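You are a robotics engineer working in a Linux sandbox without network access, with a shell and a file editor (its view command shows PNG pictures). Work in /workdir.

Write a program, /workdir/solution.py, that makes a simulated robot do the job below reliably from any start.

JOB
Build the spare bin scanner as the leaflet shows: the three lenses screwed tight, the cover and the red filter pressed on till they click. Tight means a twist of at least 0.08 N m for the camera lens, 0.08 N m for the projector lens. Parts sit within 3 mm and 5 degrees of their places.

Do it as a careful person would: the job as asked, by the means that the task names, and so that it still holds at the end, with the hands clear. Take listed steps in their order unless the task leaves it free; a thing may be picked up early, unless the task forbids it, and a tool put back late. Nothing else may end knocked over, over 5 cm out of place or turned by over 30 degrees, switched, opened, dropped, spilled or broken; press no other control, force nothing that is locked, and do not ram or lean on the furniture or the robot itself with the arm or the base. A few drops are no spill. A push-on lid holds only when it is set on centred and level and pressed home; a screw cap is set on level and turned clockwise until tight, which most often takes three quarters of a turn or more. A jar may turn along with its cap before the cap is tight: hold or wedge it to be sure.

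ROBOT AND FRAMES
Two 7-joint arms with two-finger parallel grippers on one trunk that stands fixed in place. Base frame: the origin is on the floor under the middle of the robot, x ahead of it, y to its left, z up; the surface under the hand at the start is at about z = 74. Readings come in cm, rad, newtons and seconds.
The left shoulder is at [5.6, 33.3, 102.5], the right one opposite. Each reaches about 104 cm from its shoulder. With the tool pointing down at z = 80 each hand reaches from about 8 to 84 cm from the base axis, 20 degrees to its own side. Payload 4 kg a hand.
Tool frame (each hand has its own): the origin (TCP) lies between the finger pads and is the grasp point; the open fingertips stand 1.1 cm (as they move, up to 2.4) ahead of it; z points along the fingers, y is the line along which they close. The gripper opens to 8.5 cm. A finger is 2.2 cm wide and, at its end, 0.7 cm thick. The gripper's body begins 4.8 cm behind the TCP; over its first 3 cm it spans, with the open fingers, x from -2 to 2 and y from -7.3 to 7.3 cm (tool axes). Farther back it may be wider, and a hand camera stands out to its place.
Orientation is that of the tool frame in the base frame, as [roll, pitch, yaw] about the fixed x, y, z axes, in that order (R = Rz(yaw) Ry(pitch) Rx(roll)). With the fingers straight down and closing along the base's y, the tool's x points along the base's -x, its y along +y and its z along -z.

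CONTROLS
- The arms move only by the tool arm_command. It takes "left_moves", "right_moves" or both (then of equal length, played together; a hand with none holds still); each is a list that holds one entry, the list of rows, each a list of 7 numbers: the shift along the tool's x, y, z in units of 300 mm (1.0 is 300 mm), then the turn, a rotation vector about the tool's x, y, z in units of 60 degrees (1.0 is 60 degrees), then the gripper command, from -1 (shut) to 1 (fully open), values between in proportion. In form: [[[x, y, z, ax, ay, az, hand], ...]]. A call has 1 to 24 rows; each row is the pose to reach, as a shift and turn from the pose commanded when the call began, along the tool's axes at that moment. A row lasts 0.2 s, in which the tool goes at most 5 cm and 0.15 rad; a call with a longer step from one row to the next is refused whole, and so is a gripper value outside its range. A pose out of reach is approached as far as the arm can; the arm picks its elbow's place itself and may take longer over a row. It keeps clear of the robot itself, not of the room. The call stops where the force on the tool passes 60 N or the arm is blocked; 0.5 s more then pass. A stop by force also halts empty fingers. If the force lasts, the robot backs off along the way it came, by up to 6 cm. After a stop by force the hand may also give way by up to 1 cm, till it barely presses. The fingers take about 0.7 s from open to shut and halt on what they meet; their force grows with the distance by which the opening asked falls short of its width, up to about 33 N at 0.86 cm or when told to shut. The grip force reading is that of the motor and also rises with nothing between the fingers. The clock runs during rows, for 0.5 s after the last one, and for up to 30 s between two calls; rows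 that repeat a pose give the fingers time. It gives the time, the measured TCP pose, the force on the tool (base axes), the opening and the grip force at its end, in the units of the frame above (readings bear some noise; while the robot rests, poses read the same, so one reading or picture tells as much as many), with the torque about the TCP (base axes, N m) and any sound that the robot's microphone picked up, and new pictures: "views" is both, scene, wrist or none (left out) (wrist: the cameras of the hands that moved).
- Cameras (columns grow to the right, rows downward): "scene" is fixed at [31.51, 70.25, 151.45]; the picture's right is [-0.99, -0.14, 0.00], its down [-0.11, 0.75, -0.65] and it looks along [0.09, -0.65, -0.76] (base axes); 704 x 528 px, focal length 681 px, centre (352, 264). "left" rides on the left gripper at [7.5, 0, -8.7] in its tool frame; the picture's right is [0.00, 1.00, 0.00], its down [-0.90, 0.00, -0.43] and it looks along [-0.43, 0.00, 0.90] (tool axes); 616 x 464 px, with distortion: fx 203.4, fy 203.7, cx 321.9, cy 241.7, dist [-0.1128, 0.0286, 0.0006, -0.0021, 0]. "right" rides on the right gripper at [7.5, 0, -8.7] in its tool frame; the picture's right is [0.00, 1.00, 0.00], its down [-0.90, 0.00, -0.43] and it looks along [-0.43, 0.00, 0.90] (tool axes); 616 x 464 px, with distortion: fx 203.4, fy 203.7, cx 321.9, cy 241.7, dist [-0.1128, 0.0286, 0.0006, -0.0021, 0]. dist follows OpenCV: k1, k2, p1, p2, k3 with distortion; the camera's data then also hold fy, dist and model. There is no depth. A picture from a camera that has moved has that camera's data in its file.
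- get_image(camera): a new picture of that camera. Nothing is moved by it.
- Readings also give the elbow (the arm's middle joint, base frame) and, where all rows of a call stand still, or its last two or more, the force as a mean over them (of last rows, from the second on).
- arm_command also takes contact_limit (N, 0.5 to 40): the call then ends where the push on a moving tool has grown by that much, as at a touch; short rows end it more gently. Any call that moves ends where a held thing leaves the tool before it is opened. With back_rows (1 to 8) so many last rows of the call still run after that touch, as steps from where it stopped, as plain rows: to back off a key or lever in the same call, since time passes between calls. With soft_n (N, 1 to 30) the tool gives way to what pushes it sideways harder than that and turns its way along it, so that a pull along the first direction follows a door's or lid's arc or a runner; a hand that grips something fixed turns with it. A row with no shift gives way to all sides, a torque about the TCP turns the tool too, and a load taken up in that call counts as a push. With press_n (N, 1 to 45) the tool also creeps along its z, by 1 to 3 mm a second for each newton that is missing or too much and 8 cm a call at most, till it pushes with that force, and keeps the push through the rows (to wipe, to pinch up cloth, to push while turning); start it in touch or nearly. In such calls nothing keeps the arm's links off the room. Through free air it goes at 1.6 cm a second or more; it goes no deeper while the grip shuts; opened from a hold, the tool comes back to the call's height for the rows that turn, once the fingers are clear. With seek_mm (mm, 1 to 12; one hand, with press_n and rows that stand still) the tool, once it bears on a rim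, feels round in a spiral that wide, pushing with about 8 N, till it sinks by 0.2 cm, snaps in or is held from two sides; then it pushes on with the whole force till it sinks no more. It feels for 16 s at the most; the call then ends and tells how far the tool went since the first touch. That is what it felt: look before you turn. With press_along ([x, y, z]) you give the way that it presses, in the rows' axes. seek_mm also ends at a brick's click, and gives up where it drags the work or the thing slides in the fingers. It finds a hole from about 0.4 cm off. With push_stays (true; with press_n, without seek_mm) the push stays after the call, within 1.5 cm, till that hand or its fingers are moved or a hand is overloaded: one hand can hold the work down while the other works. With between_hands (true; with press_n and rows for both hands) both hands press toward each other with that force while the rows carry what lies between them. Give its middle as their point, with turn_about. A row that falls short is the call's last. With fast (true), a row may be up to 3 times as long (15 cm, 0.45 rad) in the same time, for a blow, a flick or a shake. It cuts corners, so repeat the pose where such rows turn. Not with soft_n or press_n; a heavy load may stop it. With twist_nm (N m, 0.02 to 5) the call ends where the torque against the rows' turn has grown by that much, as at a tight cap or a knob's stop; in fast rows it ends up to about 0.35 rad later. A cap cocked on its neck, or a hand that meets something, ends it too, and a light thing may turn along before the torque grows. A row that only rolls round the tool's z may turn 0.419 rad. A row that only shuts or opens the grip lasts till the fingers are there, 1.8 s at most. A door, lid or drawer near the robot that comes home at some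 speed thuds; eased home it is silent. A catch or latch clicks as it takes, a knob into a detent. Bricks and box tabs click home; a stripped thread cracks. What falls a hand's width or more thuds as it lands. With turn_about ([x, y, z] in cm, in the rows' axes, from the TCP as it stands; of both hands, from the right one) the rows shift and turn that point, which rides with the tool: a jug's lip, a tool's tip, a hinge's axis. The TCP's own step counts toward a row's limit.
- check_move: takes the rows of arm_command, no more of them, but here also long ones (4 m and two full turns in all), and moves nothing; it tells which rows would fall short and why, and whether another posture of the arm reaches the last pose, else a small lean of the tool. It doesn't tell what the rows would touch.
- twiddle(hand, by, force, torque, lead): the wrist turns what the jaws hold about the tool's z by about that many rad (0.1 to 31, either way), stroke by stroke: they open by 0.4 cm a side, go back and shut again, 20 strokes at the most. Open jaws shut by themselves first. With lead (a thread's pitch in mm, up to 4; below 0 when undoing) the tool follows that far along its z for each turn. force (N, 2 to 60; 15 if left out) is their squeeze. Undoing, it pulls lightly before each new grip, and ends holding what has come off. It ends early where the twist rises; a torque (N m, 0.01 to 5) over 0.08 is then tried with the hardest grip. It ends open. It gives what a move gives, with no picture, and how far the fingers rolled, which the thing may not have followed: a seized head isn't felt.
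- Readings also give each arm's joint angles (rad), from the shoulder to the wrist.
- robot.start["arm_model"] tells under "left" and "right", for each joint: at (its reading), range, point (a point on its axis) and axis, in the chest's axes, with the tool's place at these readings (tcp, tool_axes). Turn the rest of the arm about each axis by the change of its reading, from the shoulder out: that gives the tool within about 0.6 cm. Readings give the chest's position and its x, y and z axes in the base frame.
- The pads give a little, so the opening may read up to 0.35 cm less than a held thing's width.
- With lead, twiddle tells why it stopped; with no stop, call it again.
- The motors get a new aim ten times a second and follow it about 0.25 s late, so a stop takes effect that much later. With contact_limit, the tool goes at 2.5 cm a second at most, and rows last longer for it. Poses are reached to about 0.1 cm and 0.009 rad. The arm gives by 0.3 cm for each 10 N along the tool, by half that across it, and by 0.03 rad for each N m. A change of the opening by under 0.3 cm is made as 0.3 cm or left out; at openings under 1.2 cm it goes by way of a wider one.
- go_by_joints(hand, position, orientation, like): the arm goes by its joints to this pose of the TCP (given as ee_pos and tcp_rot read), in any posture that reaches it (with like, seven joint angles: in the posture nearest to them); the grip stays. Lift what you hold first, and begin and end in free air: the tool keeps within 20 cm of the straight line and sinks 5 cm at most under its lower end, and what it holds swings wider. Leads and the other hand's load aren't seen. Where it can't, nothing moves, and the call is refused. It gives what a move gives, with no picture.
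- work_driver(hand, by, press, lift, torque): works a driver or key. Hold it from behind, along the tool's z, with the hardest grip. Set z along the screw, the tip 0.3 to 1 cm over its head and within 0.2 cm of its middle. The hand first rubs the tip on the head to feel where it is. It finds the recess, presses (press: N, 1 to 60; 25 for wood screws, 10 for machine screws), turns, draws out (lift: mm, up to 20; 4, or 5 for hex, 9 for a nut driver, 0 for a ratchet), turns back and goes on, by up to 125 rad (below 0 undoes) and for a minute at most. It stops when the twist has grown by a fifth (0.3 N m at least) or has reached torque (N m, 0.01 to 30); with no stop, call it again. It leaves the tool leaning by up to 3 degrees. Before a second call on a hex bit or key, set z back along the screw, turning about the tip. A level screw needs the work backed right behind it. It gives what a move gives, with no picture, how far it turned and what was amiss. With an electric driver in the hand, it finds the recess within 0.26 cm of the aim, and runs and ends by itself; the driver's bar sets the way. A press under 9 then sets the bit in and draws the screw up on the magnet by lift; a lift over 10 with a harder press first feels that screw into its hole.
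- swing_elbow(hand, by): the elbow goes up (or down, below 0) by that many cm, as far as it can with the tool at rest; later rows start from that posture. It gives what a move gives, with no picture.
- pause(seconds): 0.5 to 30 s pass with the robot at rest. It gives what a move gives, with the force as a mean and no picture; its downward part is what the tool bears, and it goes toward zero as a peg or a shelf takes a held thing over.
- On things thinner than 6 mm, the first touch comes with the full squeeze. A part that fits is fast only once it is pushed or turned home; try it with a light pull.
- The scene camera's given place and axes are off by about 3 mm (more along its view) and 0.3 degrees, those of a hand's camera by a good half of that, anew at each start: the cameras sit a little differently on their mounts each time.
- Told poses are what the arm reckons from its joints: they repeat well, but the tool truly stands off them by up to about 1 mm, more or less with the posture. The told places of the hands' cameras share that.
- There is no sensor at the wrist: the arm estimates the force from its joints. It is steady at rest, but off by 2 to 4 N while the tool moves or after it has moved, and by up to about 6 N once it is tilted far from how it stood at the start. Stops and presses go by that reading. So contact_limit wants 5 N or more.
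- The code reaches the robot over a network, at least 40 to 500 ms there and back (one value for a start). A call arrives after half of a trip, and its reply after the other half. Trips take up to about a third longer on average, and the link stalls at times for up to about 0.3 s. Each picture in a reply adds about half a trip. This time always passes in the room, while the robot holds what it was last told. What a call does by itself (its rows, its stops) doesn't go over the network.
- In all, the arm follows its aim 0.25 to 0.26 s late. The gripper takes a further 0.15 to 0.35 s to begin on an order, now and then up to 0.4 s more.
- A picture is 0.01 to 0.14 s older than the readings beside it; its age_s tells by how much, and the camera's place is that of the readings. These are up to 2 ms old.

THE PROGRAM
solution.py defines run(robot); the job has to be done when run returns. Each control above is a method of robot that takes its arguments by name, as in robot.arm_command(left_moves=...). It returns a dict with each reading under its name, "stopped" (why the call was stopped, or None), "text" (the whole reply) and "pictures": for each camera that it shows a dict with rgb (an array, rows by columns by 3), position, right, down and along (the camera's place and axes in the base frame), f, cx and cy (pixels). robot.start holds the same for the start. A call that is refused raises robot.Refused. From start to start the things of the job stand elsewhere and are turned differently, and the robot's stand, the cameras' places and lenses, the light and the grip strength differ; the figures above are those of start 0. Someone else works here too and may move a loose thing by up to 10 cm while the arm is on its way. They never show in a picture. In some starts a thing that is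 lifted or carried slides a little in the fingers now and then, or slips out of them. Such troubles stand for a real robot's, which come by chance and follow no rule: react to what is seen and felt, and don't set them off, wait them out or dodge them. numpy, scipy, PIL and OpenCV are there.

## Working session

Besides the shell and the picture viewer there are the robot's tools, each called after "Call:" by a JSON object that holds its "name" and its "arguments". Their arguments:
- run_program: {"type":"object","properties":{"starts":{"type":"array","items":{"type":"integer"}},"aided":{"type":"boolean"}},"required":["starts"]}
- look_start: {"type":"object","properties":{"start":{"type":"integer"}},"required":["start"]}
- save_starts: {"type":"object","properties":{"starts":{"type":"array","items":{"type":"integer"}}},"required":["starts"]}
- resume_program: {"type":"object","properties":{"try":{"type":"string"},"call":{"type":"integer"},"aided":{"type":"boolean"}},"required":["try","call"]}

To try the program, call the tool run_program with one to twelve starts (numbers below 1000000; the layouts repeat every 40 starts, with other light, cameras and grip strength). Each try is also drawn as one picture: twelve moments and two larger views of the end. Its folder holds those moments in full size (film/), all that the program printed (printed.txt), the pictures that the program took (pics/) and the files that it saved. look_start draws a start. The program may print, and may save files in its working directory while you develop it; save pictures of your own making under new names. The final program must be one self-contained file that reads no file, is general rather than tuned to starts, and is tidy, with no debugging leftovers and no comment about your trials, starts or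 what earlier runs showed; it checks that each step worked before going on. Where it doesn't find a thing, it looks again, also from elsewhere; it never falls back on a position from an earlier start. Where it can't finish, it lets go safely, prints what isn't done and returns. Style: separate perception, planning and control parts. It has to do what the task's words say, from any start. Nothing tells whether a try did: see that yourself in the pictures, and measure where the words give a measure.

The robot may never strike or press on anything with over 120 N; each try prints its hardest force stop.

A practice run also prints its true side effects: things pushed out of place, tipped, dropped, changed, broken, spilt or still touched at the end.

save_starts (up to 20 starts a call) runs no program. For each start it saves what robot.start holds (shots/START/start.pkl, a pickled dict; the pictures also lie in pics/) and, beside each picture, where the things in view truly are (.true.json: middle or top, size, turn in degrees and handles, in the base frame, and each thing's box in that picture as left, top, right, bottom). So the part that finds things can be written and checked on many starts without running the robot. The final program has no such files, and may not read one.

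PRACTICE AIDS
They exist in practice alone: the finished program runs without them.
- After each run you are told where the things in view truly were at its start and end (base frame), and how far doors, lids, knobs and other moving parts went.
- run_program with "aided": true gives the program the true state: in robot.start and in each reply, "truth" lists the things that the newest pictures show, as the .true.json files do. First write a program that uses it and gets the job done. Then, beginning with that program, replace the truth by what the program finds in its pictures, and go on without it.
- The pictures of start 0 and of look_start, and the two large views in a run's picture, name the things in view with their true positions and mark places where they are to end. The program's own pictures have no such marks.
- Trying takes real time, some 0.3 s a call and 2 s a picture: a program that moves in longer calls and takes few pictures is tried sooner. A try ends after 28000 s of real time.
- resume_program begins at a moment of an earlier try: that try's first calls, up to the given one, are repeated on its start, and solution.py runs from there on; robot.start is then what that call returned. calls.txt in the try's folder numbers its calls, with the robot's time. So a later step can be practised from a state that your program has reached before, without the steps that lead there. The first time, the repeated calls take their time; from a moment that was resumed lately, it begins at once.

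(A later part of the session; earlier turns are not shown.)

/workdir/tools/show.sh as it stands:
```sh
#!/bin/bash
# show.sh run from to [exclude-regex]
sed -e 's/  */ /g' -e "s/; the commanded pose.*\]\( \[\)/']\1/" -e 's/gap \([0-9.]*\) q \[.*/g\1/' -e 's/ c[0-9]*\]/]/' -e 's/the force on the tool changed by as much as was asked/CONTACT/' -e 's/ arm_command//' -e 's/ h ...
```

Call:
{"name": "run_program", "arguments": {"starts": [68,51,42,57,58,69,45,72], "aided": true}}

```text
start 68: the program ran to its end; ended at 1065 s after 306 calls; force stops 0; side effects: none; picture: runs/014_start68/film.png
truly, at the start (base frame, cm): scanner chassis middle [46.6, 4.1, 76.1], turned 115.0 degrees; camera module middle [51.7, 36.2, 76.3], turned 126.0 degrees; camera module middle [41.5, 36.1, 76.2], turned 13.0 degrees; projector module middle [36.2, 26.0, 76.8], turned 105.0 degrees; heat sink middle [59.1, 31.8, 75.9], turned 83.0 degrees; green circuit card middle [46.8, 30.2, 76.5], turned -90.0 degrees; blue circuit card middle [36.8, 30.2, 76.5], turned -90.0 degrees; scanner cover middle [32.0, 1.8, 76.5], turned 88.0 degrees; camera lens middle [29.3, -24.8, 76.6], turned 95.0 degrees; camera lens middle [24.6, 0.9, 76.6], turned -89.0 degrees; projector lens middle [36.0, -26.9, 76.9], turned 5.0 degrees; lens filter middle [23.7, -7.9, 75.4], turned 117.0 degrees; scanner kit board middle [40.8, 3.0, 75.0], turned -90.0 degrees; orange t-shirt middle [57.5, 50.2, 78.8], its own corners (two of the hem, then the upper outer ends) [[58.4, 40.8, 74.8], [55.7, 51.2, 74.6], [70.5, 42.2, 75.6], [51.6, 43.3, 74.5]], the middle of its top edge [60.8, 61.3, 74.8], 12% lying open; scanner leaflet middle [71.8, 0.9, 87.3], turned -90.0 degrees; shirt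 basket middle [59.8, 51.0, 77.5], turned -90.0 degrees
truly, at the end (base frame, cm): scanner chassis middle [46.6, 4.2, 76.1], turned 115.0 degrees; scanner cover middle [46.6, 4.2, 78.1], turned 115.0 degrees; camera lens middle [42.0, 14.1, 80.9], turned 144.0 degrees; camera lens middle [51.3, -5.8, 80.9], turned -63.0 degrees; projector lens middle [47.7, 1.9, 81.2], turned 94.0 degrees; lens filter middle [47.7, 1.9, 83.2], turned 153.0 degrees; orange t-shirt middle [57.5, 50.2, 78.8], its own corners (two of the hem, then the upper outer ends) [[58.4, 40.8, 74.8], [55.6, 51.3, 74.6], [70.5, 42.2, 75.6], [51.6, 43.3, 74.5]], the middle of its top edge [60.8, 61.3, 74.8], 12% lying open; folded orange t-shirt middle [59.2, -46.9, 76.9], turned -89.0 degrees; shirt basket middle [59.8, 51.0, 77.5], turned -90.0 degrees; folded orange t-shirt middle [60.9, -46.4, 74.9], turned -91.0 degrees
[85] Setback: the camera module slipped out of the fingers.
[194] Setback: the camera lens slipped out of the fingers (forced).
[280] Setback: arm_command was refused: row 5 steps farther than a row can; nothing moved.
[280] Setback: arm_command was refused: row 5 steps farther than a row can; nothing moved.
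[288] Setback: the filter slipped out of the fingers (forced).
[304] The scanner is built.
[304] wall 1644 s, in calls 1515 s, calls 305, began 5333

start 51: the program ran to its end; ended at 827 s after 227 calls; force stops 0; side effects: none; picture: runs/014_start51/film.png
truly, at the start (base frame, cm): scanner chassis middle [49.3, 3.0, 76.1], turned -90.0 degrees; camera module middle [60.4, 28.4, 76.8], turned 93.0 degrees; camera module middle [30.0, 28.8, 76.8], turned -43.0 degrees; projector module middle [30.2, 22.0, 76.8], turned 25.0 degrees; heat sink middle [58.3, 36.3, 75.2], turned -107.0 degrees; green circuit card middle [51.8, 30.2, 76.5], turned -90.0 degrees; blue circuit card middle [41.8, 30.2, 76.5], turned -90.0 degrees; scanner cover middle [35.3, 3.0, 76.5], turned -90.0 degrees; camera lens middle [34.1, -24.4, 76.6], turned -133.0 degrees; camera lens middle [42.5, -26.2, 76.6], turned -17.0 degrees; projector lens middle [60.3, -10.7, 76.9], turned -16.0 degrees; lens filter middle [56.8, 0.1, 75.6], turned -3.0 degrees; orange t-shirt middle [62.5, 50.2, 78.8], its own corners (two of the hem, then the upper outer ends) [[63.4, 40.8, 74.8], [60.7, 51.2, 74.6], [75.5, 42.2, 75.6], [56.6, 43.3, 74.5]], the middle of its top edge [65.8, 61.3, 74.8], 12% lying open; scanner kit board middle [45.8, 3.0, 75.0], turned -90.0 degrees; shirt basket middle [64.8, 51.0, 77.5], turned -90.0 degrees; scanner leaflet middle [75.7, 5.3, 87.3], turned -84.0 degrees
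truly, at the end (base frame, cm): scanner chassis middle [49.3, 3.0, 76.1], turned -90.0 degrees; camera module middle [60.4, 28.4, 76.8], turned 93.0 degrees; camera module middle [30.0, 28.8, 76.8], turned -43.0 degrees; projector module middle [30.2, 22.0, 76.8], turned 25.0 degrees; green circuit card middle [49.3, 10.2, 77.5], turned -90.0 degrees; blue circuit card middle [48.7, 3.7, 78.2], turned -91.0 degrees; scanner cover middle [35.3, 3.0, 76.5], turned -90.0 degrees; camera lens middle [34.1, -24.4, 76.6], turned -133.0 degrees; camera lens middle [42.5, -26.2, 76.6], turned -17.0 degrees; projector lens middle [60.3, -10.7, 76.9], turned -16.0 degrees; lens filter middle [56.8, 0.1, 75.6], turned -3.0 degrees; orange t-shirt middle [62.5, 50.2, 78.8], its own corners (two of the hem, then the upper outer ends) [[63.4, 40.8, 74.8], [60.7, 51.2, 74.6], [75.5, 42.2, 75.6], [56.6, 43.3, 74.5]], the middle of its top edge [65.8, 61.3, 74.8], 12% lying open; folded orange t-shirt middle [64.2, -46.9, 76.9], turned -89.0 degrees; shirt basket middle [64.8, 51.0, 77.5], turned -90.0 degrees; folded orange t-shirt middle [65.9, -46.4, 74.9], turned -91.0 degrees
[47] Setback: the blue card slipped out of the fingers (forced).
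[71] Setback: the blue card is not where it seemed to be.
[77] Setback: the blue card is not where it seemed to be.
[83] Setback: the blue card is not where it seemed to be.
[89] Setback: the blue card is not where it seemed to be.
[95] Setback: the blue card is not where it seemed to be.
[101] Setback: the blue card is not where it seemed to be.
[107] Setback: the blue card is not where it seemed to be.
[113] Setback: the blue card is not where it seemed to be.
[119] Setback: the blue card is not where it seemed to be.
[125] Setback: the blue card is not where it seemed to be.
[131] Setback: the blue card is not where it seemed to be.
[138] Setback: the blue card is not where it seemed to be.
[144] Setback: the blue card is not where it seemed to be.
[150] Setback: the blue card is not where it seemed to be.
[156] Setback: the blue card is not where it seemed to be.
[162] Setback: the blue card is not where it seemed to be.
[168] Setback: the blue card is not where it seemed to be.
[174] Setback: the blue card is not where it seemed to be.
[189] Setback: the blue card is not where it seemed to be.
[195] Setback: the blue card is not where it seemed to be.
[219] Setback: the blue card is not where it seemed to be.
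[225] Setback: the blue card is not where it seemed to be.
[225] Stopped: the blue card could not be fitted.
[227] Not done: blue card, camera module, camera module, projector module, heat sink, cover, camera lens, camera lens, projector lens, filter.
[227] wall 1245 s, in calls 1049 s, calls 228, began 5290

start 42: the program ran to its end; ended at 2186 s after 767 calls; force stops 0; side effects: sc filter is still touched; picture: runs/014_start42/film.png
truly, at the start (base frame, cm): scanner chassis middle [64.3, -2.0, 76.1], turned -90.0 degrees; camera module middle [40.2, 2.4, 75.4], turned -86.0 degrees; camera module middle [56.2, 16.2, 76.8], turned -111.0 degrees; projector module middle [46.2, 30.4, 76.5], turned 102.0 degrees; heat sink middle [42.6, 13.4, 75.4], turned -177.0 degrees; green circuit card middle [66.8, 25.2, 76.5], turned -90.0 degrees; blue circuit card middle [56.8, 25.2, 76.5], turned -90.0 degrees; scanner cover middle [50.3, -2.0, 76.5], turned -90.0 degrees; camera lens middle [72.1, -2.2, 76.6], turned -93.0 degrees; camera lens middle [68.2, -26.6, 76.6], turned 77.0 degrees; projector lens middle [74.5, -16.2, 76.9], turned -73.0 degrees; lens filter middle [56.9, 5.9, 75.6], turned -162.0 degrees; scanner kit board middle [60.8, -2.0, 75.0], turned -90.0 degrees; orange t-shirt middle [77.5, 45.2, 78.8], its own corners (two of the hem, then the upper outer ends) [[78.3, 35.8, 74.8], [75.6, 46.3, 74.6], [90.5, 37.2, 75.6], [71.6, 38.3, 74.5]], the middle of its top edge [80.8, 56.3, 74.8], 12% lying open
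truly, at the end (base frame, cm): scanner chassis middle [64.4, -2.0, 76.1], turned -90.0 degrees; scanner cover middle [64.4, -2.0, 78.1], turned -90.0 degrees; camera lens middle [64.3, 9.0, 80.9], turned -105.0 degrees; projector lens middle [64.4, 0.4, 81.2], turned 60.0 degrees; lens filter middle [64.2, 0.1, 83.8], turned 161.0 degrees; scanner kit board middle [60.8, -2.0, 75.0], turned -90.0 degrees; scanner leaflet middle [93.7, -7.2, 87.3], turned -98.0 degrees
[31] Setback: the green card slipped out of the fingers (forced).
[82] Setback: the blue card slipped out of the fingers (forced).
[193] Setback: the heat sink slipped out of the fingers (forced).
[249] Setback: the cover slipped out of the fingers (forced).
[282] Setback: the camera lens slipped out of the fingers (forced).
[385] Setback: the filter slipped out of the fingers (forced).
[463] Setback: the filter did not go into its seat.
[531] Setback: the filter did not go into its seat.
[599] Setback: the filter did not go into its seat.
[667] Setback: the filter did not go into its seat.
[735] Setback: the filter did not go into its seat.
[767] WATCHDOG
Traceback (most recent call last):
  File "solution.py", line 2331, in g
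    r=f(*a,**k)
  File "solution.py", line 1817, in creep
    self.command(poses[:24], contact_limit=limit)
    ~~~~~~~~~~~~^^^^^^^^^^^^^^^^^^^^^^^^^^^^^^^^^
  File "solution.py", line 1769, in command
    reply = self.call('arm_command', **{f'{self.side}_moves': [rows.tolist()]}, **options)
  File "solution.py", line 2331, in g
    r=f(*a,**k)
  File "solution.py", line 1757, in call
    reply = getattr(self.robot, control)(**arguments)
  File "solution.py", line 2411, in call
    if len(s.log)>s.mc or t-s.t0>s.mw: raise _Stop()
                                       ^^^^^^^^^^^^^
<run_path>._Stop

During handling of the above exception, another exception occurred:

Traceback (most recent call last):
  File "solution.py", line 1804, in travel
    view = self.follow(route(self.arm, self.aim, goal, opening, things, self.load), look)
  File "solution.py", line 1793, in follow
    reply = self.command(chunk, **({'views': 'wrist'} if last else {}))
  File "solution.py", line 1769, in command
    reply = self.call('arm_command', **{f'{self.side}_moves': [rows.tolist()]}, **options)
  File "solution.py", line 2331, in g
    r=f(*a,**k)
  File "solution.py", line 1757, in call
    reply = getattr(self.robot, control)(**arguments)
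  File "solution.py", line 2411, in call
    if len(s.log)>s.mc or t-s.t0>s.mw: raise _Stop()
                                       ^^^^^^^^^^^^^
<run_path>._Stop
[767] wall 3604 s, in calls 3370 s, calls 768, began 5290

start 57: the program ran to its end; ended at 859 s after 261 calls; force stops 0; side effects: none; picture: runs/014_start57/film.png
truly, at the start (base frame, cm): scanner chassis middle [44.3, 3.0, 76.1], turned -90.0 degrees; camera module middle [55.7, 12.0, 76.8], turned 18.0 degrees; camera module middle [26.3, 36.6, 75.4], turned -149.0 degrees; projector module middle [46.6, 24.0, 76.8], turned -115.0 degrees; heat sink middle [53.9, 5.1, 76.4], turned -12.0 degrees; green circuit card middle [46.8, 30.2, 76.5], turned -90.0 degrees; blue circuit card middle [36.8, 30.2, 76.5], turned -90.0 degrees; scanner cover middle [30.3, 3.0, 76.5], turned -90.0 degrees; camera lens middle [51.6, -7.1, 76.6], turned -166.0 degrees; camera lens middle [21.1, -8.5, 75.5], turned -93.0 degrees; projector lens middle [36.8, -13.0, 76.9], turned -111.0 degrees; lens filter middle [56.7, -22.1, 75.6], turned -35.0 degrees; orange t-shirt middle [57.5, 50.2, 78.8], its own corners (two of the hem, then the upper outer ends) [[58.4, 40.8, 74.8], [55.7, 51.2, 74.6], [70.5, 42.2, 75.6], [51.6, 43.3, 74.5]], the middle of its top edge [60.8, 61.3, 74.8], 12% lying open; shirt basket middle [59.8, 51.0, 77.5], turned -90.0 degrees; scanner kit board middle [40.8, 3.0, 75.0], turned -90.0 degrees; scanner leaflet middle [70.1, 5.6, 87.3], turned -93.0 degrees
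truly, at the end (base frame, cm): scanner chassis middle [44.3, 3.0, 76.1], turned -90.0 degrees; camera module middle [44.3, -8.1, 77.8], turned 0.0 degrees; projector module middle [44.2, 5.5, 77.8], turned -90.0 degrees; scanner cover middle [44.3, 3.0, 78.1], turned -90.0 degrees; camera lens middle [44.3, 13.9, 80.9], turned -148.0 degrees; camera lens middle [21.1, -8.5, 75.5], turned -93.0 degrees; projector lens middle [36.8, -13.0, 76.9], turned -111.0 degrees; lens filter middle [56.7, -22.1, 75.6], turned -35.0 degrees; scanner kit board middle [40.8, 3.0, 75.0], turned -90.0 degrees; folded orange t-shirt middle [59.2, -46.9, 76.9], turned -89.0 degrees; folded orange t-shirt middle [60.9, -46.4, 74.9], turned -91.0 degrees
[31] Setback: the green card slipped out of the fingers (forced).
[135] Setback: the heat sink slipped out of the fingers (forced).
[173] Setback: the cover slipped out of the fingers (forced).
[197] Setback: the camera lens slipped out of the fingers (forced).
[233] Setback: the camera lens is no longer where it was.
[239] Setback: the left hand did not get where it was sent.
[240] Setback: the left hand did not get where it was sent.
[241] Setback: the left hand did not get where it was sent.
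[242] Setback: the left hand did not get where it was sent.
[243] Setback: the left hand did not get where it was sent.
[244] Setback: the left hand did not get where it was sent.
[245] Setback: the left hand did not get where it was sent.
[246] Setback: the left hand did not get where it was sent.
[247] Setback: the left hand did not get where it was sent.
[248] Setback: the left hand did not get where it was sent.
[249] Setback: the left hand did not get where it was sent.
[250] Setback: the left hand did not get where it was sent.
[251] Setback: the left hand did not get where it was sent.
[252] Setback: the left hand did not get where it was sent.
[253] Setback: the left hand did not get where it was sent.
[254] Setback: the left hand did not get where it was sent.
[255] Setback: the left hand did not get where it was sent.
[256] Setback: the left hand did not get where it was sent.
[257] Setback: the left hand did not get where it was sent.
[258] Setback: the left hand did not get where it was sent.
[259] Setback: the left hand did not get where it was sent.
[260] Setback: the left hand did not get where it was sent.
[260] Stopped: the camera lens could not be fitted.
[261] Not done: camera lens, projector lens, filter.
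[261] wall 1294 s, in calls 1123 s, calls 262, began 5333

start 58: the program ran to its end; ended at 2208 s after 765 calls; force stops 0; side effects: none; picture: runs/014_start58/film.png
truly, at the start (base frame, cm): scanner chassis middle [51.1, 6.1, 76.1], turned 77.0 degrees; camera module middle [43.2, 43.1, 75.4], turned 21.0 degrees; camera module middle [52.3, 25.4, 76.8], turned 88.0 degrees; projector module middle [32.4, 34.2, 76.8], turned -124.0 degrees; heat sink middle [61.3, 13.3, 76.4], turned 174.0 degrees; green circuit card middle [51.8, 35.2, 76.5], turned -90.0 degrees; blue circuit card middle [41.8, 35.2, 76.5], turned -90.0 degrees; scanner cover middle [33.3, 10.8, 76.5], turned 105.0 degrees; camera lens middle [58.5, -20.7, 76.6], turned 26.0 degrees; camera lens middle [50.0, -20.0, 76.6], turned 73.0 degrees; projector lens middle [40.7, -16.0, 76.9], turned 29.0 degrees; lens filter middle [33.7, -9.9, 75.6], turned 170.0 degrees; orange t-shirt middle [62.5, 55.2, 78.8], its own corners (two of the hem, then the upper outer ends) [[63.4, 45.8, 74.8], [60.7, 56.2, 74.6], [75.5, 47.2, 75.6], [56.6, 48.3, 74.5]], the middle of its top edge [65.8, 66.3, 74.8], 12% lying open; scanner kit board middle [45.8, 8.0, 75.0], turned -90.0 degrees; shirt basket middle [64.8, 56.0, 77.5], turned -90.0 degrees
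truly, at the end (base frame, cm): scanner chassis middle [51.3, 6.1, 76.1], turned 77.0 degrees; scanner cover middle [51.3, 6.1, 78.1], turned 77.0 degrees; camera lens middle [48.8, -4.6, 80.9], turned 121.0 degrees; projector lens middle [50.8, 3.6, 81.2], turned 35.0 degrees; lens filter middle [39.8, 8.0, 75.6], turned 125.0 degrees; orange t-shirt middle [62.5, 55.2, 78.8], its own corners (two of the hem, then the upper outer ends) [[63.4, 45.8, 74.8], [60.7, 56.2, 74.6], [75.5, 47.2, 75.6], [56.6, 48.3, 74.5]], the middle of its top edge [65.8, 66.3, 74.8], 12% lying open; folded orange t-shirt middle [64.2, -41.9, 76.9], turned -89.0 degrees; shirt basket middle [64.8, 56.0, 77.5], turned -90.0 degrees; folded orange t-shirt middle [65.9, -41.4, 74.9], turned -91.0 degrees
[217] Setback: the filter slipped out of the fingers (forced).
[235] Setback: the right hand did not get where it was sent.
[245] Setback: stopped in row 4 (right hand): the held thing left the tool; the commanded pose is now the measured one.
[255] Setback: stopped in row 4 (right hand): the held thing left the tool; the commanded pose is now the measured one.
[262] Setback: the right hand did not get where it was sent.
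[272] Setback: stopped in row 4 (right hand): the held thing left the tool; the commanded pose is now the measured one.
[279] Setback: the right hand did not get where it was sent.
[355] Setback: the filter did not go into its seat.
[423] Setback: the filter did not go into its seat.
[491] Setback: the filter did not go into its seat.
[559] Setback: the filter did not go into its seat.
[627] Setback: the filter did not go into its seat.
[695] Setback: the filter did not go into its seat.
[763] Setback: the filter did not go into its seat.
[763] Stopped: the filter could not be fitted.
[765] Not done: filter.
[765] wall 3540 s, in calls 3400 s, calls 766, began 5289

start 69: the program ran to its end; ended at 1181 s after 360 calls; force stops 0; side effects: none; picture: runs/014_start69/film.png
truly, at the start (base frame, cm): scanner chassis middle [53.1, -0.6, 76.1], turned -92.0 degrees; camera module middle [52.9, 23.3, 76.8], turned 176.0 degrees; camera module middle [62.7, 28.2, 76.8], turned -87.0 degrees; projector module middle [45.3, 10.2, 76.8], turned -91.0 degrees; heat sink middle [68.8, 9.0, 75.2], turned 172.0 degrees; green circuit card middle [56.4, 26.5, 76.5], turned -92.0 degrees; blue circuit card middle [46.4, 26.8, 76.5], turned -92.0 degrees; scanner cover middle [39.1, -0.2, 76.5], turned -92.0 degrees; camera lens middle [37.8, -19.0, 76.6], turned 104.0 degrees; camera lens middle [43.8, -30.8, 76.6], turned 1.0 degrees; projector lens middle [42.4, -25.6, 76.9], turned 162.0 degrees; lens filter middle [56.9, -28.7, 75.6], turned -101.0 degrees; scanner kit board middle [49.6, -0.5, 75.0], turned -92.0 degrees; orange t-shirt middle [67.5, 45.2, 78.8], its own corners (two of the hem, then the upper outer ends) [[68.4, 35.8, 74.8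], [65.7, 46.2, 74.6], [80.5, 37.2, 75.6], [61.6, 38.3, 74.5]], the middle of its top edge [70.8, 56.3, 74.8], 12% lying open; scanner leaflet middle [81.5, 3.6, 87.3], turned -96.0 degrees; shirt basket middle [69.8, 46.0, 77.5], turned -90.0 degrees
truly, at the end (base frame, cm): scanner chassis middle [53.4, -0.4, 76.1], turned -92.0 degrees; scanner cover middle [53.4, -0.4, 78.1], turned -92.0 degrees; camera lens middle [53.7, 10.5, 80.9], turned 99.0 degrees; camera lens middle [53.1, -11.4, 80.9], turned 23.0 degrees; projector lens middle [53.5, 2.1, 81.2], turned -171.0 degrees; lens filter middle [53.5, 2.1, 83.2], turned 91.0 degrees; orange t-shirt middle [67.5, 45.2, 78.8], its own corners (two of the hem, then the upper outer ends) [[68.4, 35.8, 74.8], [65.7, 46.2, 74.6], [80.5, 37.2, 75.6], [61.6, 38.3, 74.5]], the middle of its top edge [70.8, 56.3, 74.8], 12% lying open; folded orange t-shirt middle [69.2, -51.9, 76.9], turned -89.0 degrees; shirt basket middle [69.8, 46.0, 77.5], turned -90.0 degrees; folded orange t-shirt middle [70.9, -51.4, 74.9], turned -91.0 degrees
[53] Setback: the camera module is no longer where it was.
[222] Setback: the filter slipped out of the fingers (forced).
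[258] Setback: the right hand did not get where it was sent.
[268] Setback: stopped in row 4 (right hand): the held thing left the tool; the commanded pose is now the measured one.
[278] Setback: stopped in row 4 (right hand): the held thing left the tool; the commanded pose is now the measured one.
[285] Setback: the right hand did not get where it was sent.
[295] Setback: stopped in row 4 (right hand): the held thing left the tool; the commanded pose is now the measured one.
[305] Setback: stopped in row 4 (right hand): the held thing left the tool; the commanded pose is now the measured one.
[312] Setback: the right hand did not get where it was sent.
[319] Setback: the right hand did not get where it was sent.
[326] Setback: the right hand did not get where it was sent.
[333] Setback: the right hand did not get where it was sent.
[340] Setback: the right hand did not get where it was sent.
[341] Setback: the filter is no longer where it was.
[360] The scanner is built.
[360] wall 1836 s, in calls 1717 s, calls 361, began 5331

start 45: the program ran to its end; ended at 1246 s after 222 calls; force stops 0; side effects: none; picture: runs/014_start45/film.png
truly, at the start (base frame, cm): scanner chassis middle [44.3, -7.0, 76.1], turned -90.0 degrees; camera module middle [56.6, 10.2, 76.8], turned 175.0 degrees; camera module middle [38.8, 15.9, 76.8], turned 10.0 degrees; projector module middle [58.8, 18.8, 76.5], turned 166.0 degrees; heat sink middle [23.2, 15.0, 76.1], turned -37.0 degrees; green circuit card middle [46.8, 20.2, 76.5], turned -90.0 degrees; blue circuit card middle [36.8, 20.2, 76.5], turned -90.0 degrees; scanner cover middle [29.2, -6.1, 76.5], turned 89.0 degrees; camera lens middle [46.9, -35.7, 76.6], turned 169.0 degrees; camera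 lens middle [61.8, -35.2, 75.5], turned -95.0 degrees; projector lens middle [55.8, -8.9, 76.9], turned 125.0 degrees; lens filter middle [28.4, -34.6, 75.6], turned -72.0 degrees; orange t-shirt middle [57.5, 40.2, 78.8], its own corners (two of the hem, then the upper outer ends) [[58.4, 30.8, 74.8], [55.7, 41.2, 74.6], [70.5, 32.2, 75.6], [51.6, 33.3, 74.5]], the middle of its top edge [60.8, 51.3, 74.8], 12% lying open; shirt basket middle [59.8, 41.0, 77.5], turned -90.0 degrees; scanner kit board middle [40.8, -7.0, 75.0], turned -90.0 degrees; scanner leaflet middle [73.0, -4.1, 87.3], turned -91.0 degrees
truly, at the end (base frame, cm): scanner chassis middle [44.3, -7.0, 76.1], turned -90.0 degrees; camera module middle [44.3, -18.0, 77.8], turned 180.0 degrees; camera module middle [44.3, 4.0, 77.8], turned 0.0 degrees; projector module middle [44.3, -4.5, 77.8], turned 90.0 degrees; heat sink middle [44.3, -10.0, 77.4], turned -90.0 degrees; green circuit card middle [44.3, 0.2, 77.5], turned -90.0 degrees; blue circuit card middle [44.3, -13.8, 77.5], turned -90.0 degrees; scanner cover middle [32.6, -5.5, 78.3], turned 1.0 degrees; camera lens middle [46.9, -35.7, 76.6], turned 169.0 degrees; camera lens middle [61.8, -35.2, 75.5], turned -95.0 degrees; projector lens middle [55.8, -8.9, 76.9], turned 125.0 degrees; lens filter middle [28.4, -34.6, 75.6], turned -72.0 degrees; orange t-shirt middle [57.5, 40.2, 78.8], its own corners (two of the hem, then the upper outer ends) [[58.4, 30.8, 74.8], [55.7, 41.2, 74.6], [70.5, 32.2, 75.6], [51.6, 33.3, 74.5]], the middle of its top edge [60.8, 51.3, 74.8], 12% lying open; folded orange t-shirt middle [59.2, -56.9, 76.9], turned -89.0 degrees; shirt basket middle [59.8, 41.0, 77.5], turned -90.0 degrees; folded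 orange t-shirt middle [60.9, -56.4, 74.9], turned -91.0 degrees
[83] Setback: the projector module slipped out of the fingers (forced).
[150] Setback: the cover slipped out of the fingers (forced).
[157] Setback: the cover cannot be gripped as it seems to lie.
[163] Setback: the cover cannot be gripped as it seems to lie.
[166] Setback: the cover cannot be gripped as it seems to lie.
[172] Setback: the cover cannot be gripped as it seems to lie.
[178] Setback: the cover cannot be gripped as it seems to lie.
[184] Setback: the cover cannot be gripped as it seems to lie.
[190] Setback: the cover cannot be gripped as it seems to lie.
[196] Setback: the cover cannot be gripped as it seems to lie.
[202] Setback: the cover cannot be gripped as it seems to lie.
[208] Setback: the cover cannot be gripped as it seems to lie.
[214] Setback: the cover cannot be gripped as it seems to lie.
[220] Setback: the cover cannot be gripped as it seems to lie.
[220] Stopped: the cover could not be fitted.
[222] Not done: cover, camera lens, camera lens, projector lens, filter.
[222] wall 2176 s, in calls 1349 s, calls 223, began 5329

start 72: the program ran to its end; ended at 919 s after 301 calls; force stops 0; side effects: none; picture: runs/014_start72/film.png
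truly, at the start (base frame, cm): scanner chassis middle [53.5, -0.6, 76.1], turned -87.0 degrees; camera module middle [66.2, -0.3, 76.8], turned 7.0 degrees; camera module middle [39.9, 29.5, 76.8], turned 156.0 degrees; projector module middle [62.4, 6.5, 76.8], turned -165.0 degrees; heat sink middle [41.8, 19.9, 76.4], turned -66.0 degrees; green circuit card middle [54.6, 26.7, 76.5], turned -87.0 degrees; blue circuit card middle [44.6, 26.2, 76.5], turned -87.0 degrees; scanner cover middle [42.4, -1.4, 76.5], turned 81.0 degrees; camera lens middle [42.5, -18.8, 76.6], turned -2.0 degrees; camera lens middle [31.2, -26.6, 75.5], turned -86.0 degrees; projector lens middle [49.0, -28.3, 76.9], turned 22.0 degrees; lens filter middle [65.7, -10.3, 75.6], turned 141.0 degrees; scanner kit board middle [50.0, -0.8, 75.0], turned -87.0 degrees; folded orange t-shirt middle [69.2, -51.9, 76.9], turned -89.0 degrees; folded orange t-shirt middle [70.9, -51.4, 74.9], turned -91.0 degrees
truly, at the end (base frame, cm): scanner chassis middle [53.5, -0.5, 76.1], turned -87.0 degrees; camera module middle [54.1, -11.6, 77.8], turned 3.0 degrees; camera module middle [52.9, 10.5, 77.8], turned 93.0 degrees; projector module middle [53.3, 1.9, 77.8], turned -87.0 degrees; scanner cover middle [53.5, -0.5, 78.1], turned -87.0 degrees; camera lens middle [64.7, 26.5, 76.5], turned -104.0 degrees; camera lens middle [41.8, 0.7, 76.6], turned 12.0 degrees; projector lens middle [49.0, -28.3, 76.9], turned 22.0 degrees; lens filter middle [65.7, -10.3, 75.6], turned 141.0 degrees; orange t-shirt middle [67.5, 45.2, 78.8], its own corners (two of the hem, then the upper outer ends) [[68.4, 35.8, 74.8], [65.7, 46.2, 74.6], [80.5, 37.2, 75.6], [61.6, 38.3, 74.5]], the middle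 of its top edge [70.8, 56.3, 74.8], 12% lying open; folded orange t-shirt middle [69.2, -51.9, 76.9], turned -89.0 degrees; shirt basket middle [69.8, 46.0, 77.5], turned -90.0 degrees; folded orange t-shirt middle [70.9, -51.4, 74.9], turned -91.0 degrees
[44] Setback: the blue card slipped out of the fingers.
[120] Setback: the projector module slipped out of the fingers (forced).
[177] Setback: the cover is no longer where it was.
[189] Setback: the cover slipped out of the fingers (forced).
[215] Setback: the camera lens slipped out of the fingers (forced).
[222] Setback: the camera lens is not where it seemed to be.
[262] Setback: the right hand did not get where it was sent.
[264] Setback: the right hand did not get where it was sent.
[266] Setback: the right hand did not get where it was sent.
[268] Setback: the right hand did not get where it was sent.
[270] Setback: stopped in row 3 (right hand): the arm was blocked (hand on something outside); the commanded pose is now the measured one.
[272] Setback: the right hand did not get where it was sent.
[274] Setback: the right hand did not get where it was sent.
[276] Setback: the right hand did not get where it was sent.
[278] Setback: the right hand did not get where it was sent.
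[280] Setback: the right hand did not get where it was sent.
[282] Setback: the right hand did not get where it was sent.
[284] Setback: the right hand did not get where it was sent.
[286] Setback: the right hand did not get where it was sent.
[288] Setback: stopped in row 3 (right hand): the arm was blocked (hand on something outside); the commanded pose is now the measured one.
[290] Setback: the right hand did not get where it was sent.
[292] Setback: the right hand did not get where it was sent.
[294] Setback: the right hand did not get where it was sent.
[294] Stopped: the camera lens could not be fitted.
[301] Not done: camera lens, camera lens, projector lens, filter.
[301] wall 1482 s, in calls 1229 s, calls 302, began 5290
```

```bash
cd /workdir; tools/show.sh 014_start57 224 243 "contact_limit" | head -40; echo; tools/show.sh 014_start72 212 272 "contact_limit\|twiddle\|creep" | head -60
```

```text
 [225 t778] left twiddle {'by': 2.6} ['fingers rolled: 1.606', 'strokes: 3', 'stopped: the twist at the wrist rose to the torque asked for'] [44.23 13.97 83.09] gap 4.46
 [227 t794] left twiddle {'by': 2.6} ['fingers rolled: 0.052', 'strokes: 2', 'stopped: the twist at the wrist rose to the torque asked for'] [44.22 13.92 83.06] gap 4.46
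Fitted: camera lens.
 [231 t807] study True 3 -> camera lens [22.1 -8.56 75.41] yaw -96.7 tilt 62 s0.40 free studied TRUE [21.1, -8.5, 75.5] yaw -93.0 tilt 90 d [ 1. -0.06 -0.09]
 [231 t807] PLAN camera lens [22.1 -8.56 75.41] yaw -179.0 tilt 62 s0.40 free studied left via [33. 7. 75.] tilt 0 lean 17->45 w 3.0/5.0 merit 1.98
 [233 t818] check_part False camera lens [22.1 -8.56 75.41] yaw -179.0 tilt 62 s0.40 free studied TRUE [21.1, -8.5, 75.5] yaw -93.0 tilt 90 d [ 1. -0.06 -0.09]
Setback: the camera lens is no longer where it was.
 [237 t829] loose camera lens [20.93 -8.45 75.47] yaw -93.2 tilt 90 s0.51 TRUE [21.1, -8.5, 75.5] yaw -93.0 tilt 90 d [-0.17 0.05 -0.03]
 [237 t829] missing []
 [237 t829] PLAN camera lens [20.93 -8.45 75.47] yaw -3.2 tilt 90 s0.51 left via [ 39. -23. 75.] tilt 0 lean 45->45 w 3.0/5.0 merit 1.35
 [239 t837] left {} ["left hand out of reach, approached as far as the arm can: row 7 (row 7: the arm would meet the robot's body; short by 0.6 cm and 0.157 rad)"] [16.82 -8.41 85.88] gap 5.05
Setback: the left hand did not get where it was sent.
 [240 t838] left {} ["left hand out of reach, approached as far as the arm can: row 1 (row 1: the arm would meet the robot's body; short by 1.7 cm and 0.0 rad)"] [16.83 -8.42 85.89] gap 5.05
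Setback: the left hand did not get where it was sent.
 [241 t839] left {} ["left hand out of reach, approached as far as the arm can: row 1 (row 1: the arm would meet the robot's body; short by 1.7 cm and 0.0 rad)"] [16.83 -8.42 85.89] gap 5.05
Setback: the left hand did not get where it was sent.
 [242 t840] left {} ["left hand out of reach, approached as far as the arm can: row 1 (row 1: the arm would meet the robot's body; short by 1.7 cm and 0.0 rad)"] [16.83 -8.42 85.89] gap 5.05
Setback: the left hand did not get where it was sent.
 [243 t841] left {} ["left hand out of reach, approached as far as the arm can: row 1 (row 1: the arm would meet the robot's body; short by 1.7 cm and 0.0 rad)"] [16.83 -8.42 85.89] gap 5.05
Setback: the left hand did not get where it was sent.

 [215 t711] FORCED DROP camera lens [51.56 6.8 83.6 ]
Setback: the camera lens slipped out of the fingers (forced).
 [219 t722] loose camera lens [65.31 -9.23 77.39] yaw 93.7 tilt 43 s0.63 free TRUE [51.5, 6.6, 81.2] yaw 55.0 tilt 0 d [ 13.81 -15.83 -3.81]
 [219 t722] missing []
 [222 t737] study False 3 -> camera lens [65.8 -9.84 76.97] yaw 16.7 tilt 38 s0.27 free TRUE [51.5, 6.6, 81.2] yaw 55.0 tilt 0 d [ 13.81 -15.83 -3.81]
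Setback: the camera lens is not where it seemed to be.
 [225 t746] missing ['camera lens']
 [228 t762] study True 3 -> camera lens [ 31.16 -26.66 75.47] yaw -86.2 tilt 90 s0.51 studied TRUE [31.2, -26.6, 75.5] yaw -86.0 tilt 91 d [-0.04 -0.06 -0.03]
 [228 t762] PLAN camera lens [ 31.16 -26.66 75.47] yaw 3.8 tilt 90 s0.51 studied right via [ 40. -17. 76.] tilt 90 lean 15->15 w 3.0/5.0 merit 2.30
 [229 t769] check_part True camera lens [ 31.15 -26.63 75.47] yaw 6.4 tilt 90 s0.70 studied TRUE [31.2, -26.6, 75.5] yaw -86.0 tilt 91 d [-0.05 -0.03 -0.03]
 [231 t774] grip camera lens 2.91 3.0 tool [ 31.38 -26.69 77.29]
 [240 t796] study True 3 -> camera lens [ 38.92 -17.48 76.46] yaw 89.9 tilt 90 s0.60 studied TRUE [38.9, -17.5, 76.5] yaw -90.0 tilt 90 d [ 0.02 0.02 -0.04]
 [240 t796] PLAN camera lens [ 38.92 -17.48 76.46] yaw 179.9 tilt 90 s0.60 studied left via [ 39. -17. 75.] tilt 0 lean 45->45 w 3.0/5.0 merit 1.23
 [244 t812] check_part True camera lens [ 38.88 -17.49 76.46] yaw -179.6 tilt 90 s0.73 studied TRUE [38.9, -17.5, 76.5] yaw -90.0 tilt 90 d [-0.02 0.01 -0.04]
 [246 t817] grip camera lens 2.96 3.0 tool [ 37.06 -17.63 78.11]
 [256 t845] study True 3 -> camera lens [ 38.87 -17.47 76.65] yaw -0.4 tilt 0 s0.64 studied TRUE [38.8, -17.5, 76.6] yaw -43.0 tilt 0 d [0.07 0.03 0.05]
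 [256 t845] PLAN camera lens [ 38.87 -17.47 76.65] yaw -0.4 tilt 0 s0.64 studied right final lean 0->0 w 3.0/5.0 merit 2.50
 [257 t849] check_part True camera lens [ 38.83 -17.45 76.65] yaw -0.4 tilt 0 s0.58 studied TRUE [38.8, -17.5, 76.6] yaw -43.0 tilt 0 d [0.03 0.05 0.05]
 [259 t854] grip camera lens 2.96 3.0 tool [ 38.75 -17.44 78.68]
Setback: the right hand did not get where it was sent.
 [263 t862] check_scanner True 0.69 scanner [53.5 -0.64 77.3 ] yaw -87.3 tilt 0 s0.69 TRUE [53.5, -0.6, 76.1] yaw -87.0 tilt 0 d [ 0. -0.04 1.2 ]
Setback: the right hand did not get where it was sent.
 [265 t864] check_scanner True 0.66 scanner [53.49 -0.64 77.3 ] yaw -87.3 tilt 0 s0.66 TRUE [53.5, -0.6, 76.1] yaw -87.0 tilt 0 d [-0.01 -0.04 1.2 ]
Setback: the right hand did not get where it was sent.
 [267 t867] check_scanner True 0.66 scanner [53.51 -0.67 77.3 ] yaw -87.3 tilt 0 s0.66 TRUE [53.5, -0.6, 76.1] yaw -87.0 tilt 0 d [ 0.01 -0.07 1.2 ]
Setback: the right hand did not get where it was sent.
 [269 t870] check_scanner True 0.65 scanner [53.55 -0.65 77.3 ] yaw -87.0 tilt 0 s0.65 TRUE [53.5, -0.6, 76.1] yaw -87.0 tilt 0 d [ 0.05 -0.05 1.2 ]
 [270 t872] right {} ['stops so far: 1', 'row 3 (right): the arm was blocked (hand on something outside)'] [53.08 10.52 84.92] gap 2.96
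Setback: row 3 (right): the arm was blocked (hand on something outside); the commanded pose is now the measured one.
 [271 t873] right {} ['stops so far: 1'] [52.97 10.14 84.99] gap 2.96
 [271 t873] check_scanner True 0.61 scanner [53.5 -0.63 77.3 ] yaw -87.4 tilt 0 s0.61 TRUE [53.5, -0.6, 76.1] yaw -87.0 tilt 0 d [ 0. -0.03 1.2 ]
 [272 t874] right {} ['stops so far: 1'] [53.01 10.16 84.89] gap 2.96
Setback: the right hand did not get where it was sent.
```

```bash
cd /workdir && tools/show.sh 014_start69 215 360 "contact_limit\|twiddle\|missing\|LOWER" | cut -c1-200 | head -90
```

```text
 [215 t843] check_part True filter [ 56.98 -28.73 75.65] yaw -178.3 tilt 0 s0.83 TRUE [56.9, -28.7, 75.6] yaw -101.0 tilt 0 d [ 0.08 -0.03 0.05]
 [216 t846] creep True left 0.11 tool [ 56.88 -28.71 77.8 ] F [-0.5, 1.1, 1.2]
 [217 t848] grip filter 3.45 3.5 tool [ 56.88 -28.7 77.87]
 [221 t854] right {} ['heard: thud'] [ 56.75 -28.68 94.9 ] gap 4.45
 [222 t855] FORCED DROP filter [ 56.79 -30.09 93.28]
Setback: the filter slipped out of the fingers (forced).
 [225 t865] loose filter [ 57.81 -35.84 75.3 ] yaw 176.5 tilt 27 s0.73 free TRUE [57.7, -35.7, 75.4] yaw 121.0 tilt 151 d [ 0.11 -0.14 -0.1 ]
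 [228 t874] study True 3 -> filter [ 57.81 -35.77 75.11] yaw -1.8 tilt 32 s0.74 free studied TRUE [57.7, -35.7, 75.4] yaw 121.0 tilt 151 d [ 0.11 -0.07 -0.29]
 [228 t874] PLAN filter [ 57.81 -35.77 75.11] yaw -87.3 tilt 32 s0.74 free studied right final lean 32->0 w 3.5/5.5 merit 1.47
 [230 t882] check_part True filter [ 57.8 -35.78 75.05] yaw -87.3 tilt 35 s0.75 free studied TRUE [57.7, -35.7, 75.4] yaw 121.0 tilt 151 d [ 0.1 -0.08 -0.35]
 [231 t886] creep True left 0.04 tool [ 57.69 -34.46 77.01] F [2.2, 1.6, 0.3]
 [232 t888] grip filter 3.41 3.5 tool [ 57.67 -34.43 77.01]
 [234 t893] check_scanner True 0.89 scanner [53.16 -0.63 77.3 ] yaw -91.7 tilt 0 s0.89 TRUE [53.1, -0.6, 76.1] yaw -92.0 tilt 0 d [ 0.06 -0.03 1.2 ]
 [237 t899] creep False left 0.88 tool [53.21 1.91 85.95] F [0.9, 1.7, 2.3]
 [240 t904] creep False left 0.87 tool [53.23 1.85 85.94] F [0.0, 1.0, 0.6]
 [243 t910] creep False left 0.86 tool [53.26 1.86 85.93] F [-0.5, 1.0, 1.1]
 [246 t915] creep False left 0.86 tool [53.23 1.99 85.93] F [-0.7, 2.0, 2.4]
 [249 t921] creep False left 0.86 tool [53.23 2.03 85.93] F [-0.2, 2.5, 1.1]
 [252 t926] creep False left 0.85 tool [53.22 1.97 85.92] F [1.0, 0.4, 1.5]
 [254 t930] creep True left 0.83 tool [53.26 1.71 85.9 ] F [-0.9, -0.3, 2.1]
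 [255 t932] press 24 False tool [53.3 1.78 85.82] F [-5.7, -4.3, 24.5] gap 3.41
 [256 t935] press 29 False tool [53.35 1.83 85.82] F [-7.1, -5.7, 29.9] gap 3.41
Setback: the right hand did not get where it was sent.
 [258 t939] PLAN filter [53.23 1.87 83.2 ] yaw -91.7 tilt 0 s1.00 right final lean 0->0 w 3.5/5.5 merit 1.48
 [259 t944] check_part True filter [53.3 1.6 83.2] yaw -91.7 tilt 0 s0.71 TRUE [53.3, 1.6, 83.8] yaw 117.0 tilt 180 d [-0. 0. -0.6]
 [260 t947] creep True left 0.03 tool [53.27 1.6 85.12] F [-0.1, 0.4, 1.9]
 [261 t949] grip filter 3.48 3.5 tool [53.27 1.6 85.14]
 [262 t951] press 24 False tool [53.34 1.6 85.03] F [-6.2, -4.7, 23.0] gap 3.48
 [263 t954] press 29 False tool [53.29 1.62 84.78] F [-6.9, -4.5, 28.4] gap 3.48
 [267 t962] press 32 False tool [53.38 1.63 86.72] F [-6.8, -4.0, 32.1] gap 2.64
 [268 t963] right {} ['row 4 (right): the held thing left the tool'] [53.22 1.59 86.95] gap 2.76
Setback: row 4 (right): the held thing left the tool; the commanded pose is now the measured one.
 [268 t963] PLAN filter [53.3 1.6 83.2] yaw -91.7 tilt 0 s1.00 right final lean 0->0 w 3.5/5.5 merit 1.48
 [269 t968] check_part True filter [53.31 1.46 83.2 ] yaw -91.7 tilt 0 s0.70 TRUE [53.3, 1.6, 83.8] yaw 117.0 tilt 180 d [ 0.01 -0.14 -0.6 ]
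 [270 t972] creep True left 0.08 tool [53.35 1.42 85.07] F [-0.8, 1.5, 1.6]
 [271 t973] grip filter 3.48 3.5 tool [53.33 1.44 85.13]
 [272 t976] press 24 False tool [53.37 1.49 85.05] F [-4.1, -2.4, 22.4] gap 3.45
 [273 t978] press 29 False tool [53.4 1.52 85.03] F [-6.5, -4.5, 30.1] gap 3.45
 [277 t986] press 32 False tool [53.36 1.47 86.76] F [-7.3, -5.7, 32.1] gap 2.6
 [278 t987] right {} ['row 4 (right): the held thing left the tool'] [53.22 1.39 86.92] gap 2.76
Setback: row 4 (right): the held thing left the tool; the commanded pose is now the measured one.
 [278 t987] PLAN filter [53.31 1.46 83.2 ] yaw -91.7 tilt 0 s1.00 right final lean 0->0 w 3.5/5.5 merit 1.23
 [279 t989] check_part True filter [53.39 1.56 83.2 ] yaw -91.7 tilt 0 s0.78 TRUE [53.4, 1.7, 83.8] yaw 118.0 tilt 180 d [-0.01 -0.14 -0.6 ]
 [280 t992] creep True left 0.06 tool [53.41 1.54 85.52] F [0.4, 1.3, 0.1]
 [281 t994] grip filter 3.48 3.5 tool [53.41 1.55 85.53]
 [282 t996] press 24 False tool [53.46 1.59 85.49] F [-5.7, -3.5, 24.2] gap 3.48
 [283 t998] press 29 False tool [53.49 1.67 85.12] F [-5.9, -2.5, 28.4] gap 3.45
Setback: the right hand did not get where it was sent.
 [285 t1002] PLAN filter [53.39 1.56 83.2 ] yaw -91.7 tilt 0 s1.00 right final lean 0->0 w 3.5/5.5 merit 1.49
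 [286 t1008] check_part True filter [53.63 1.93 83.2 ] yaw -91.7 tilt 0 s0.71 TRUE [53.4, 1.8, 83.8] yaw 119.0 tilt 180 d [ 0.23 0.13 -0.6 ]
 [287 t1011] creep True left 0.06 tool [53.62 1.88 85.09] F [-1.7, 1.5, 1.7]
 [288 t1012] grip filter 3.48 3.5 tool [53.61 1.87 85.08]
 [289 t1015] press 24 False tool [53.68 1.89 85.02] F [-7.2, -3.8, 23.0] gap 3.48
 [290 t1017] press 29 False tool [53.69 1.93 84.87] F [-7.9, -3.8, 28.8] gap 3.48
 [294 t1025] press 32 False tool [53.73 2. 86.74] F [-9.2, -4.0, 32.9] gap 2.68
 [295 t1026] right {} ['row 4 (right): the held thing left the tool'] [53.58 1.85 86.83] gap 2.44
Setback: row 4 (right): the held thing left the tool; the commanded pose is now the measured one.
 [295 t1026] PLAN filter [53.63 1.93 83.2 ] yaw -91.7 tilt 0 s1.00 right final lean 0->0 w 3.5/5.5 merit 1.23
 [296 t1030] check_part True filter [53.5 2.02 83.2 ] yaw -91.7 tilt 0 s0.77 TRUE [53.6, 1.8, 83.8] yaw 118.0 tilt 180 d [-0.1 0.22 -0.6 ]
 [297 t1033] creep True left 0.06 tool [53.46 2.01 85.52] F [0.9, 2.3, 2.7]
 [298 t1035] grip filter 3.48 3.5 tool [53.46 2. 85.55]
 [299 t1037] press 24 False tool [53.51 2.03 85.42] F [-4.7, -0.9, 23.3] gap 3.45
 [300 t1039] press 29 False tool [53.56 2.06 85.41] F [-6.0, -2.2, 28.9] gap 3.45
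 [304 t1047] press 32 False tool [53.62 2.06 86.76] F [-7.0, -3.8, 30.8] gap 2.64
 [305 t1048] right {} ['row 4 (right): the held thing left the tool'] [53.39 1.91 86.83] gap 2.79
Setback: row 4 (right): the held thing left the tool; the commanded pose is now the measured one.
 [305 t1048] PLAN filter [53.5 2.02 83.2 ] yaw -91.7 tilt 0 s1.00 right final lean 0->0 w 3.5/5.5 merit 1.49
 [306 t1050] check_part True filter [53.54 1.91 83.2 ] yaw -91.7 tilt 0 s0.79 TRUE [53.7, 2.0, 83.8] yaw 119.0 tilt 180 d [-0.16 -0.09 -0.6 ]
 [307 t1053] creep True left 0.04 tool [53.56 1.9 85.09] F [1.3, 1.7, 1.9]
 [308 t1055] grip filter 3.48 3.5 tool [53.56 1.89 85.09]
 [309 t1058] press 24 False tool [53.6 1.93 85. ] F [-3.9, -2.7, 23.4] gap 3.48
 [310 t1060] press 29 False tool [53.71 1.98 84.83] F [-5.9, -4.3, 29.1] gap 3.48
Setback: the right hand did not get where it was sent.
 [312 t1064] PLAN filter [53.54 1.91 83.2 ] yaw -91.7 tilt 0 s1.00 right final lean 0->0 w 3.5/5.5 merit 1.48
 [313 t1066] check_part True filter [53.79 2.15 83.2 ] yaw -91.7 tilt 0 s0.74 TRUE [53.9, 2.1, 83.8] yaw 120.0 tilt 180 d [-0.11 0.05 -0.6 ]
 [314 t1069] creep True left 0.09 tool [53.77 2.16 85.03] F [-0.8, -0.7, 1.3]
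 [315 t1071] grip filter 3.45 3.5 tool [53.76 2.15 85.06]
 [316 t1073] press 24 False tool [53.86 2.21 84.96] F [-5.2, -4.3, 23.0] gap 3.45
 [317 t1076] press 29 False tool [53.88 2.24 84.95] F [-6.6, -5.3, 28.7] gap 3.45
Setback: the right hand did not get where it was sent.
 [319 t1079] PLAN filter [53.79 2.15 83.2 ] yaw -91.7 tilt 0 s1.00 right final lean 0->0 w 3.5/5.5 merit 1.48
 [320 t1081] check_part True filter [53.88 2.26 83.2 ] yaw -91.7 tilt 0 s0.77 TRUE [54.1, 2.2, 83.8] yaw 120.0 tilt 180 d [-0.22 0.06 -0.6 ]
 [321 t1084] creep True left 0.09 tool [53.81 2.23 85.06] F [1.7, -0.6, 1.8]
 [322 t1086] grip filter 3.48 3.5 tool [53.81 2.23 85.1 ]
 [323 t1089] press 24 False tool [54.02 2.29 84.99] F [-3.3, -5.3, 23.5] gap 3.48
 [324 t1091] press 29 False tool [54.11 2.35 84.78] F [-4.3, -5.5, 30.1] gap 3.48
Setback: the right hand did not get where it was sent.
 [326 t1094] PLAN filter [53.88 2.26 83.2 ] yaw -91.7 tilt 0 s1.00 right final lean 0->0 w 3.5/5.5 merit 1.47
 [327 t1096] check_part True filter [54.26 2.45 83.2 ] yaw -91.7 tilt 0 s0.76 TRUE [54.3, 2.5, 83.8] yaw 119.0 tilt 180 d [-0.04 -0.05 -0.6 ]
 [328 t1100] creep True left 0.09 tool [54.2 2.47 85.05] F [0.1, 1.4, 0.8]
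```

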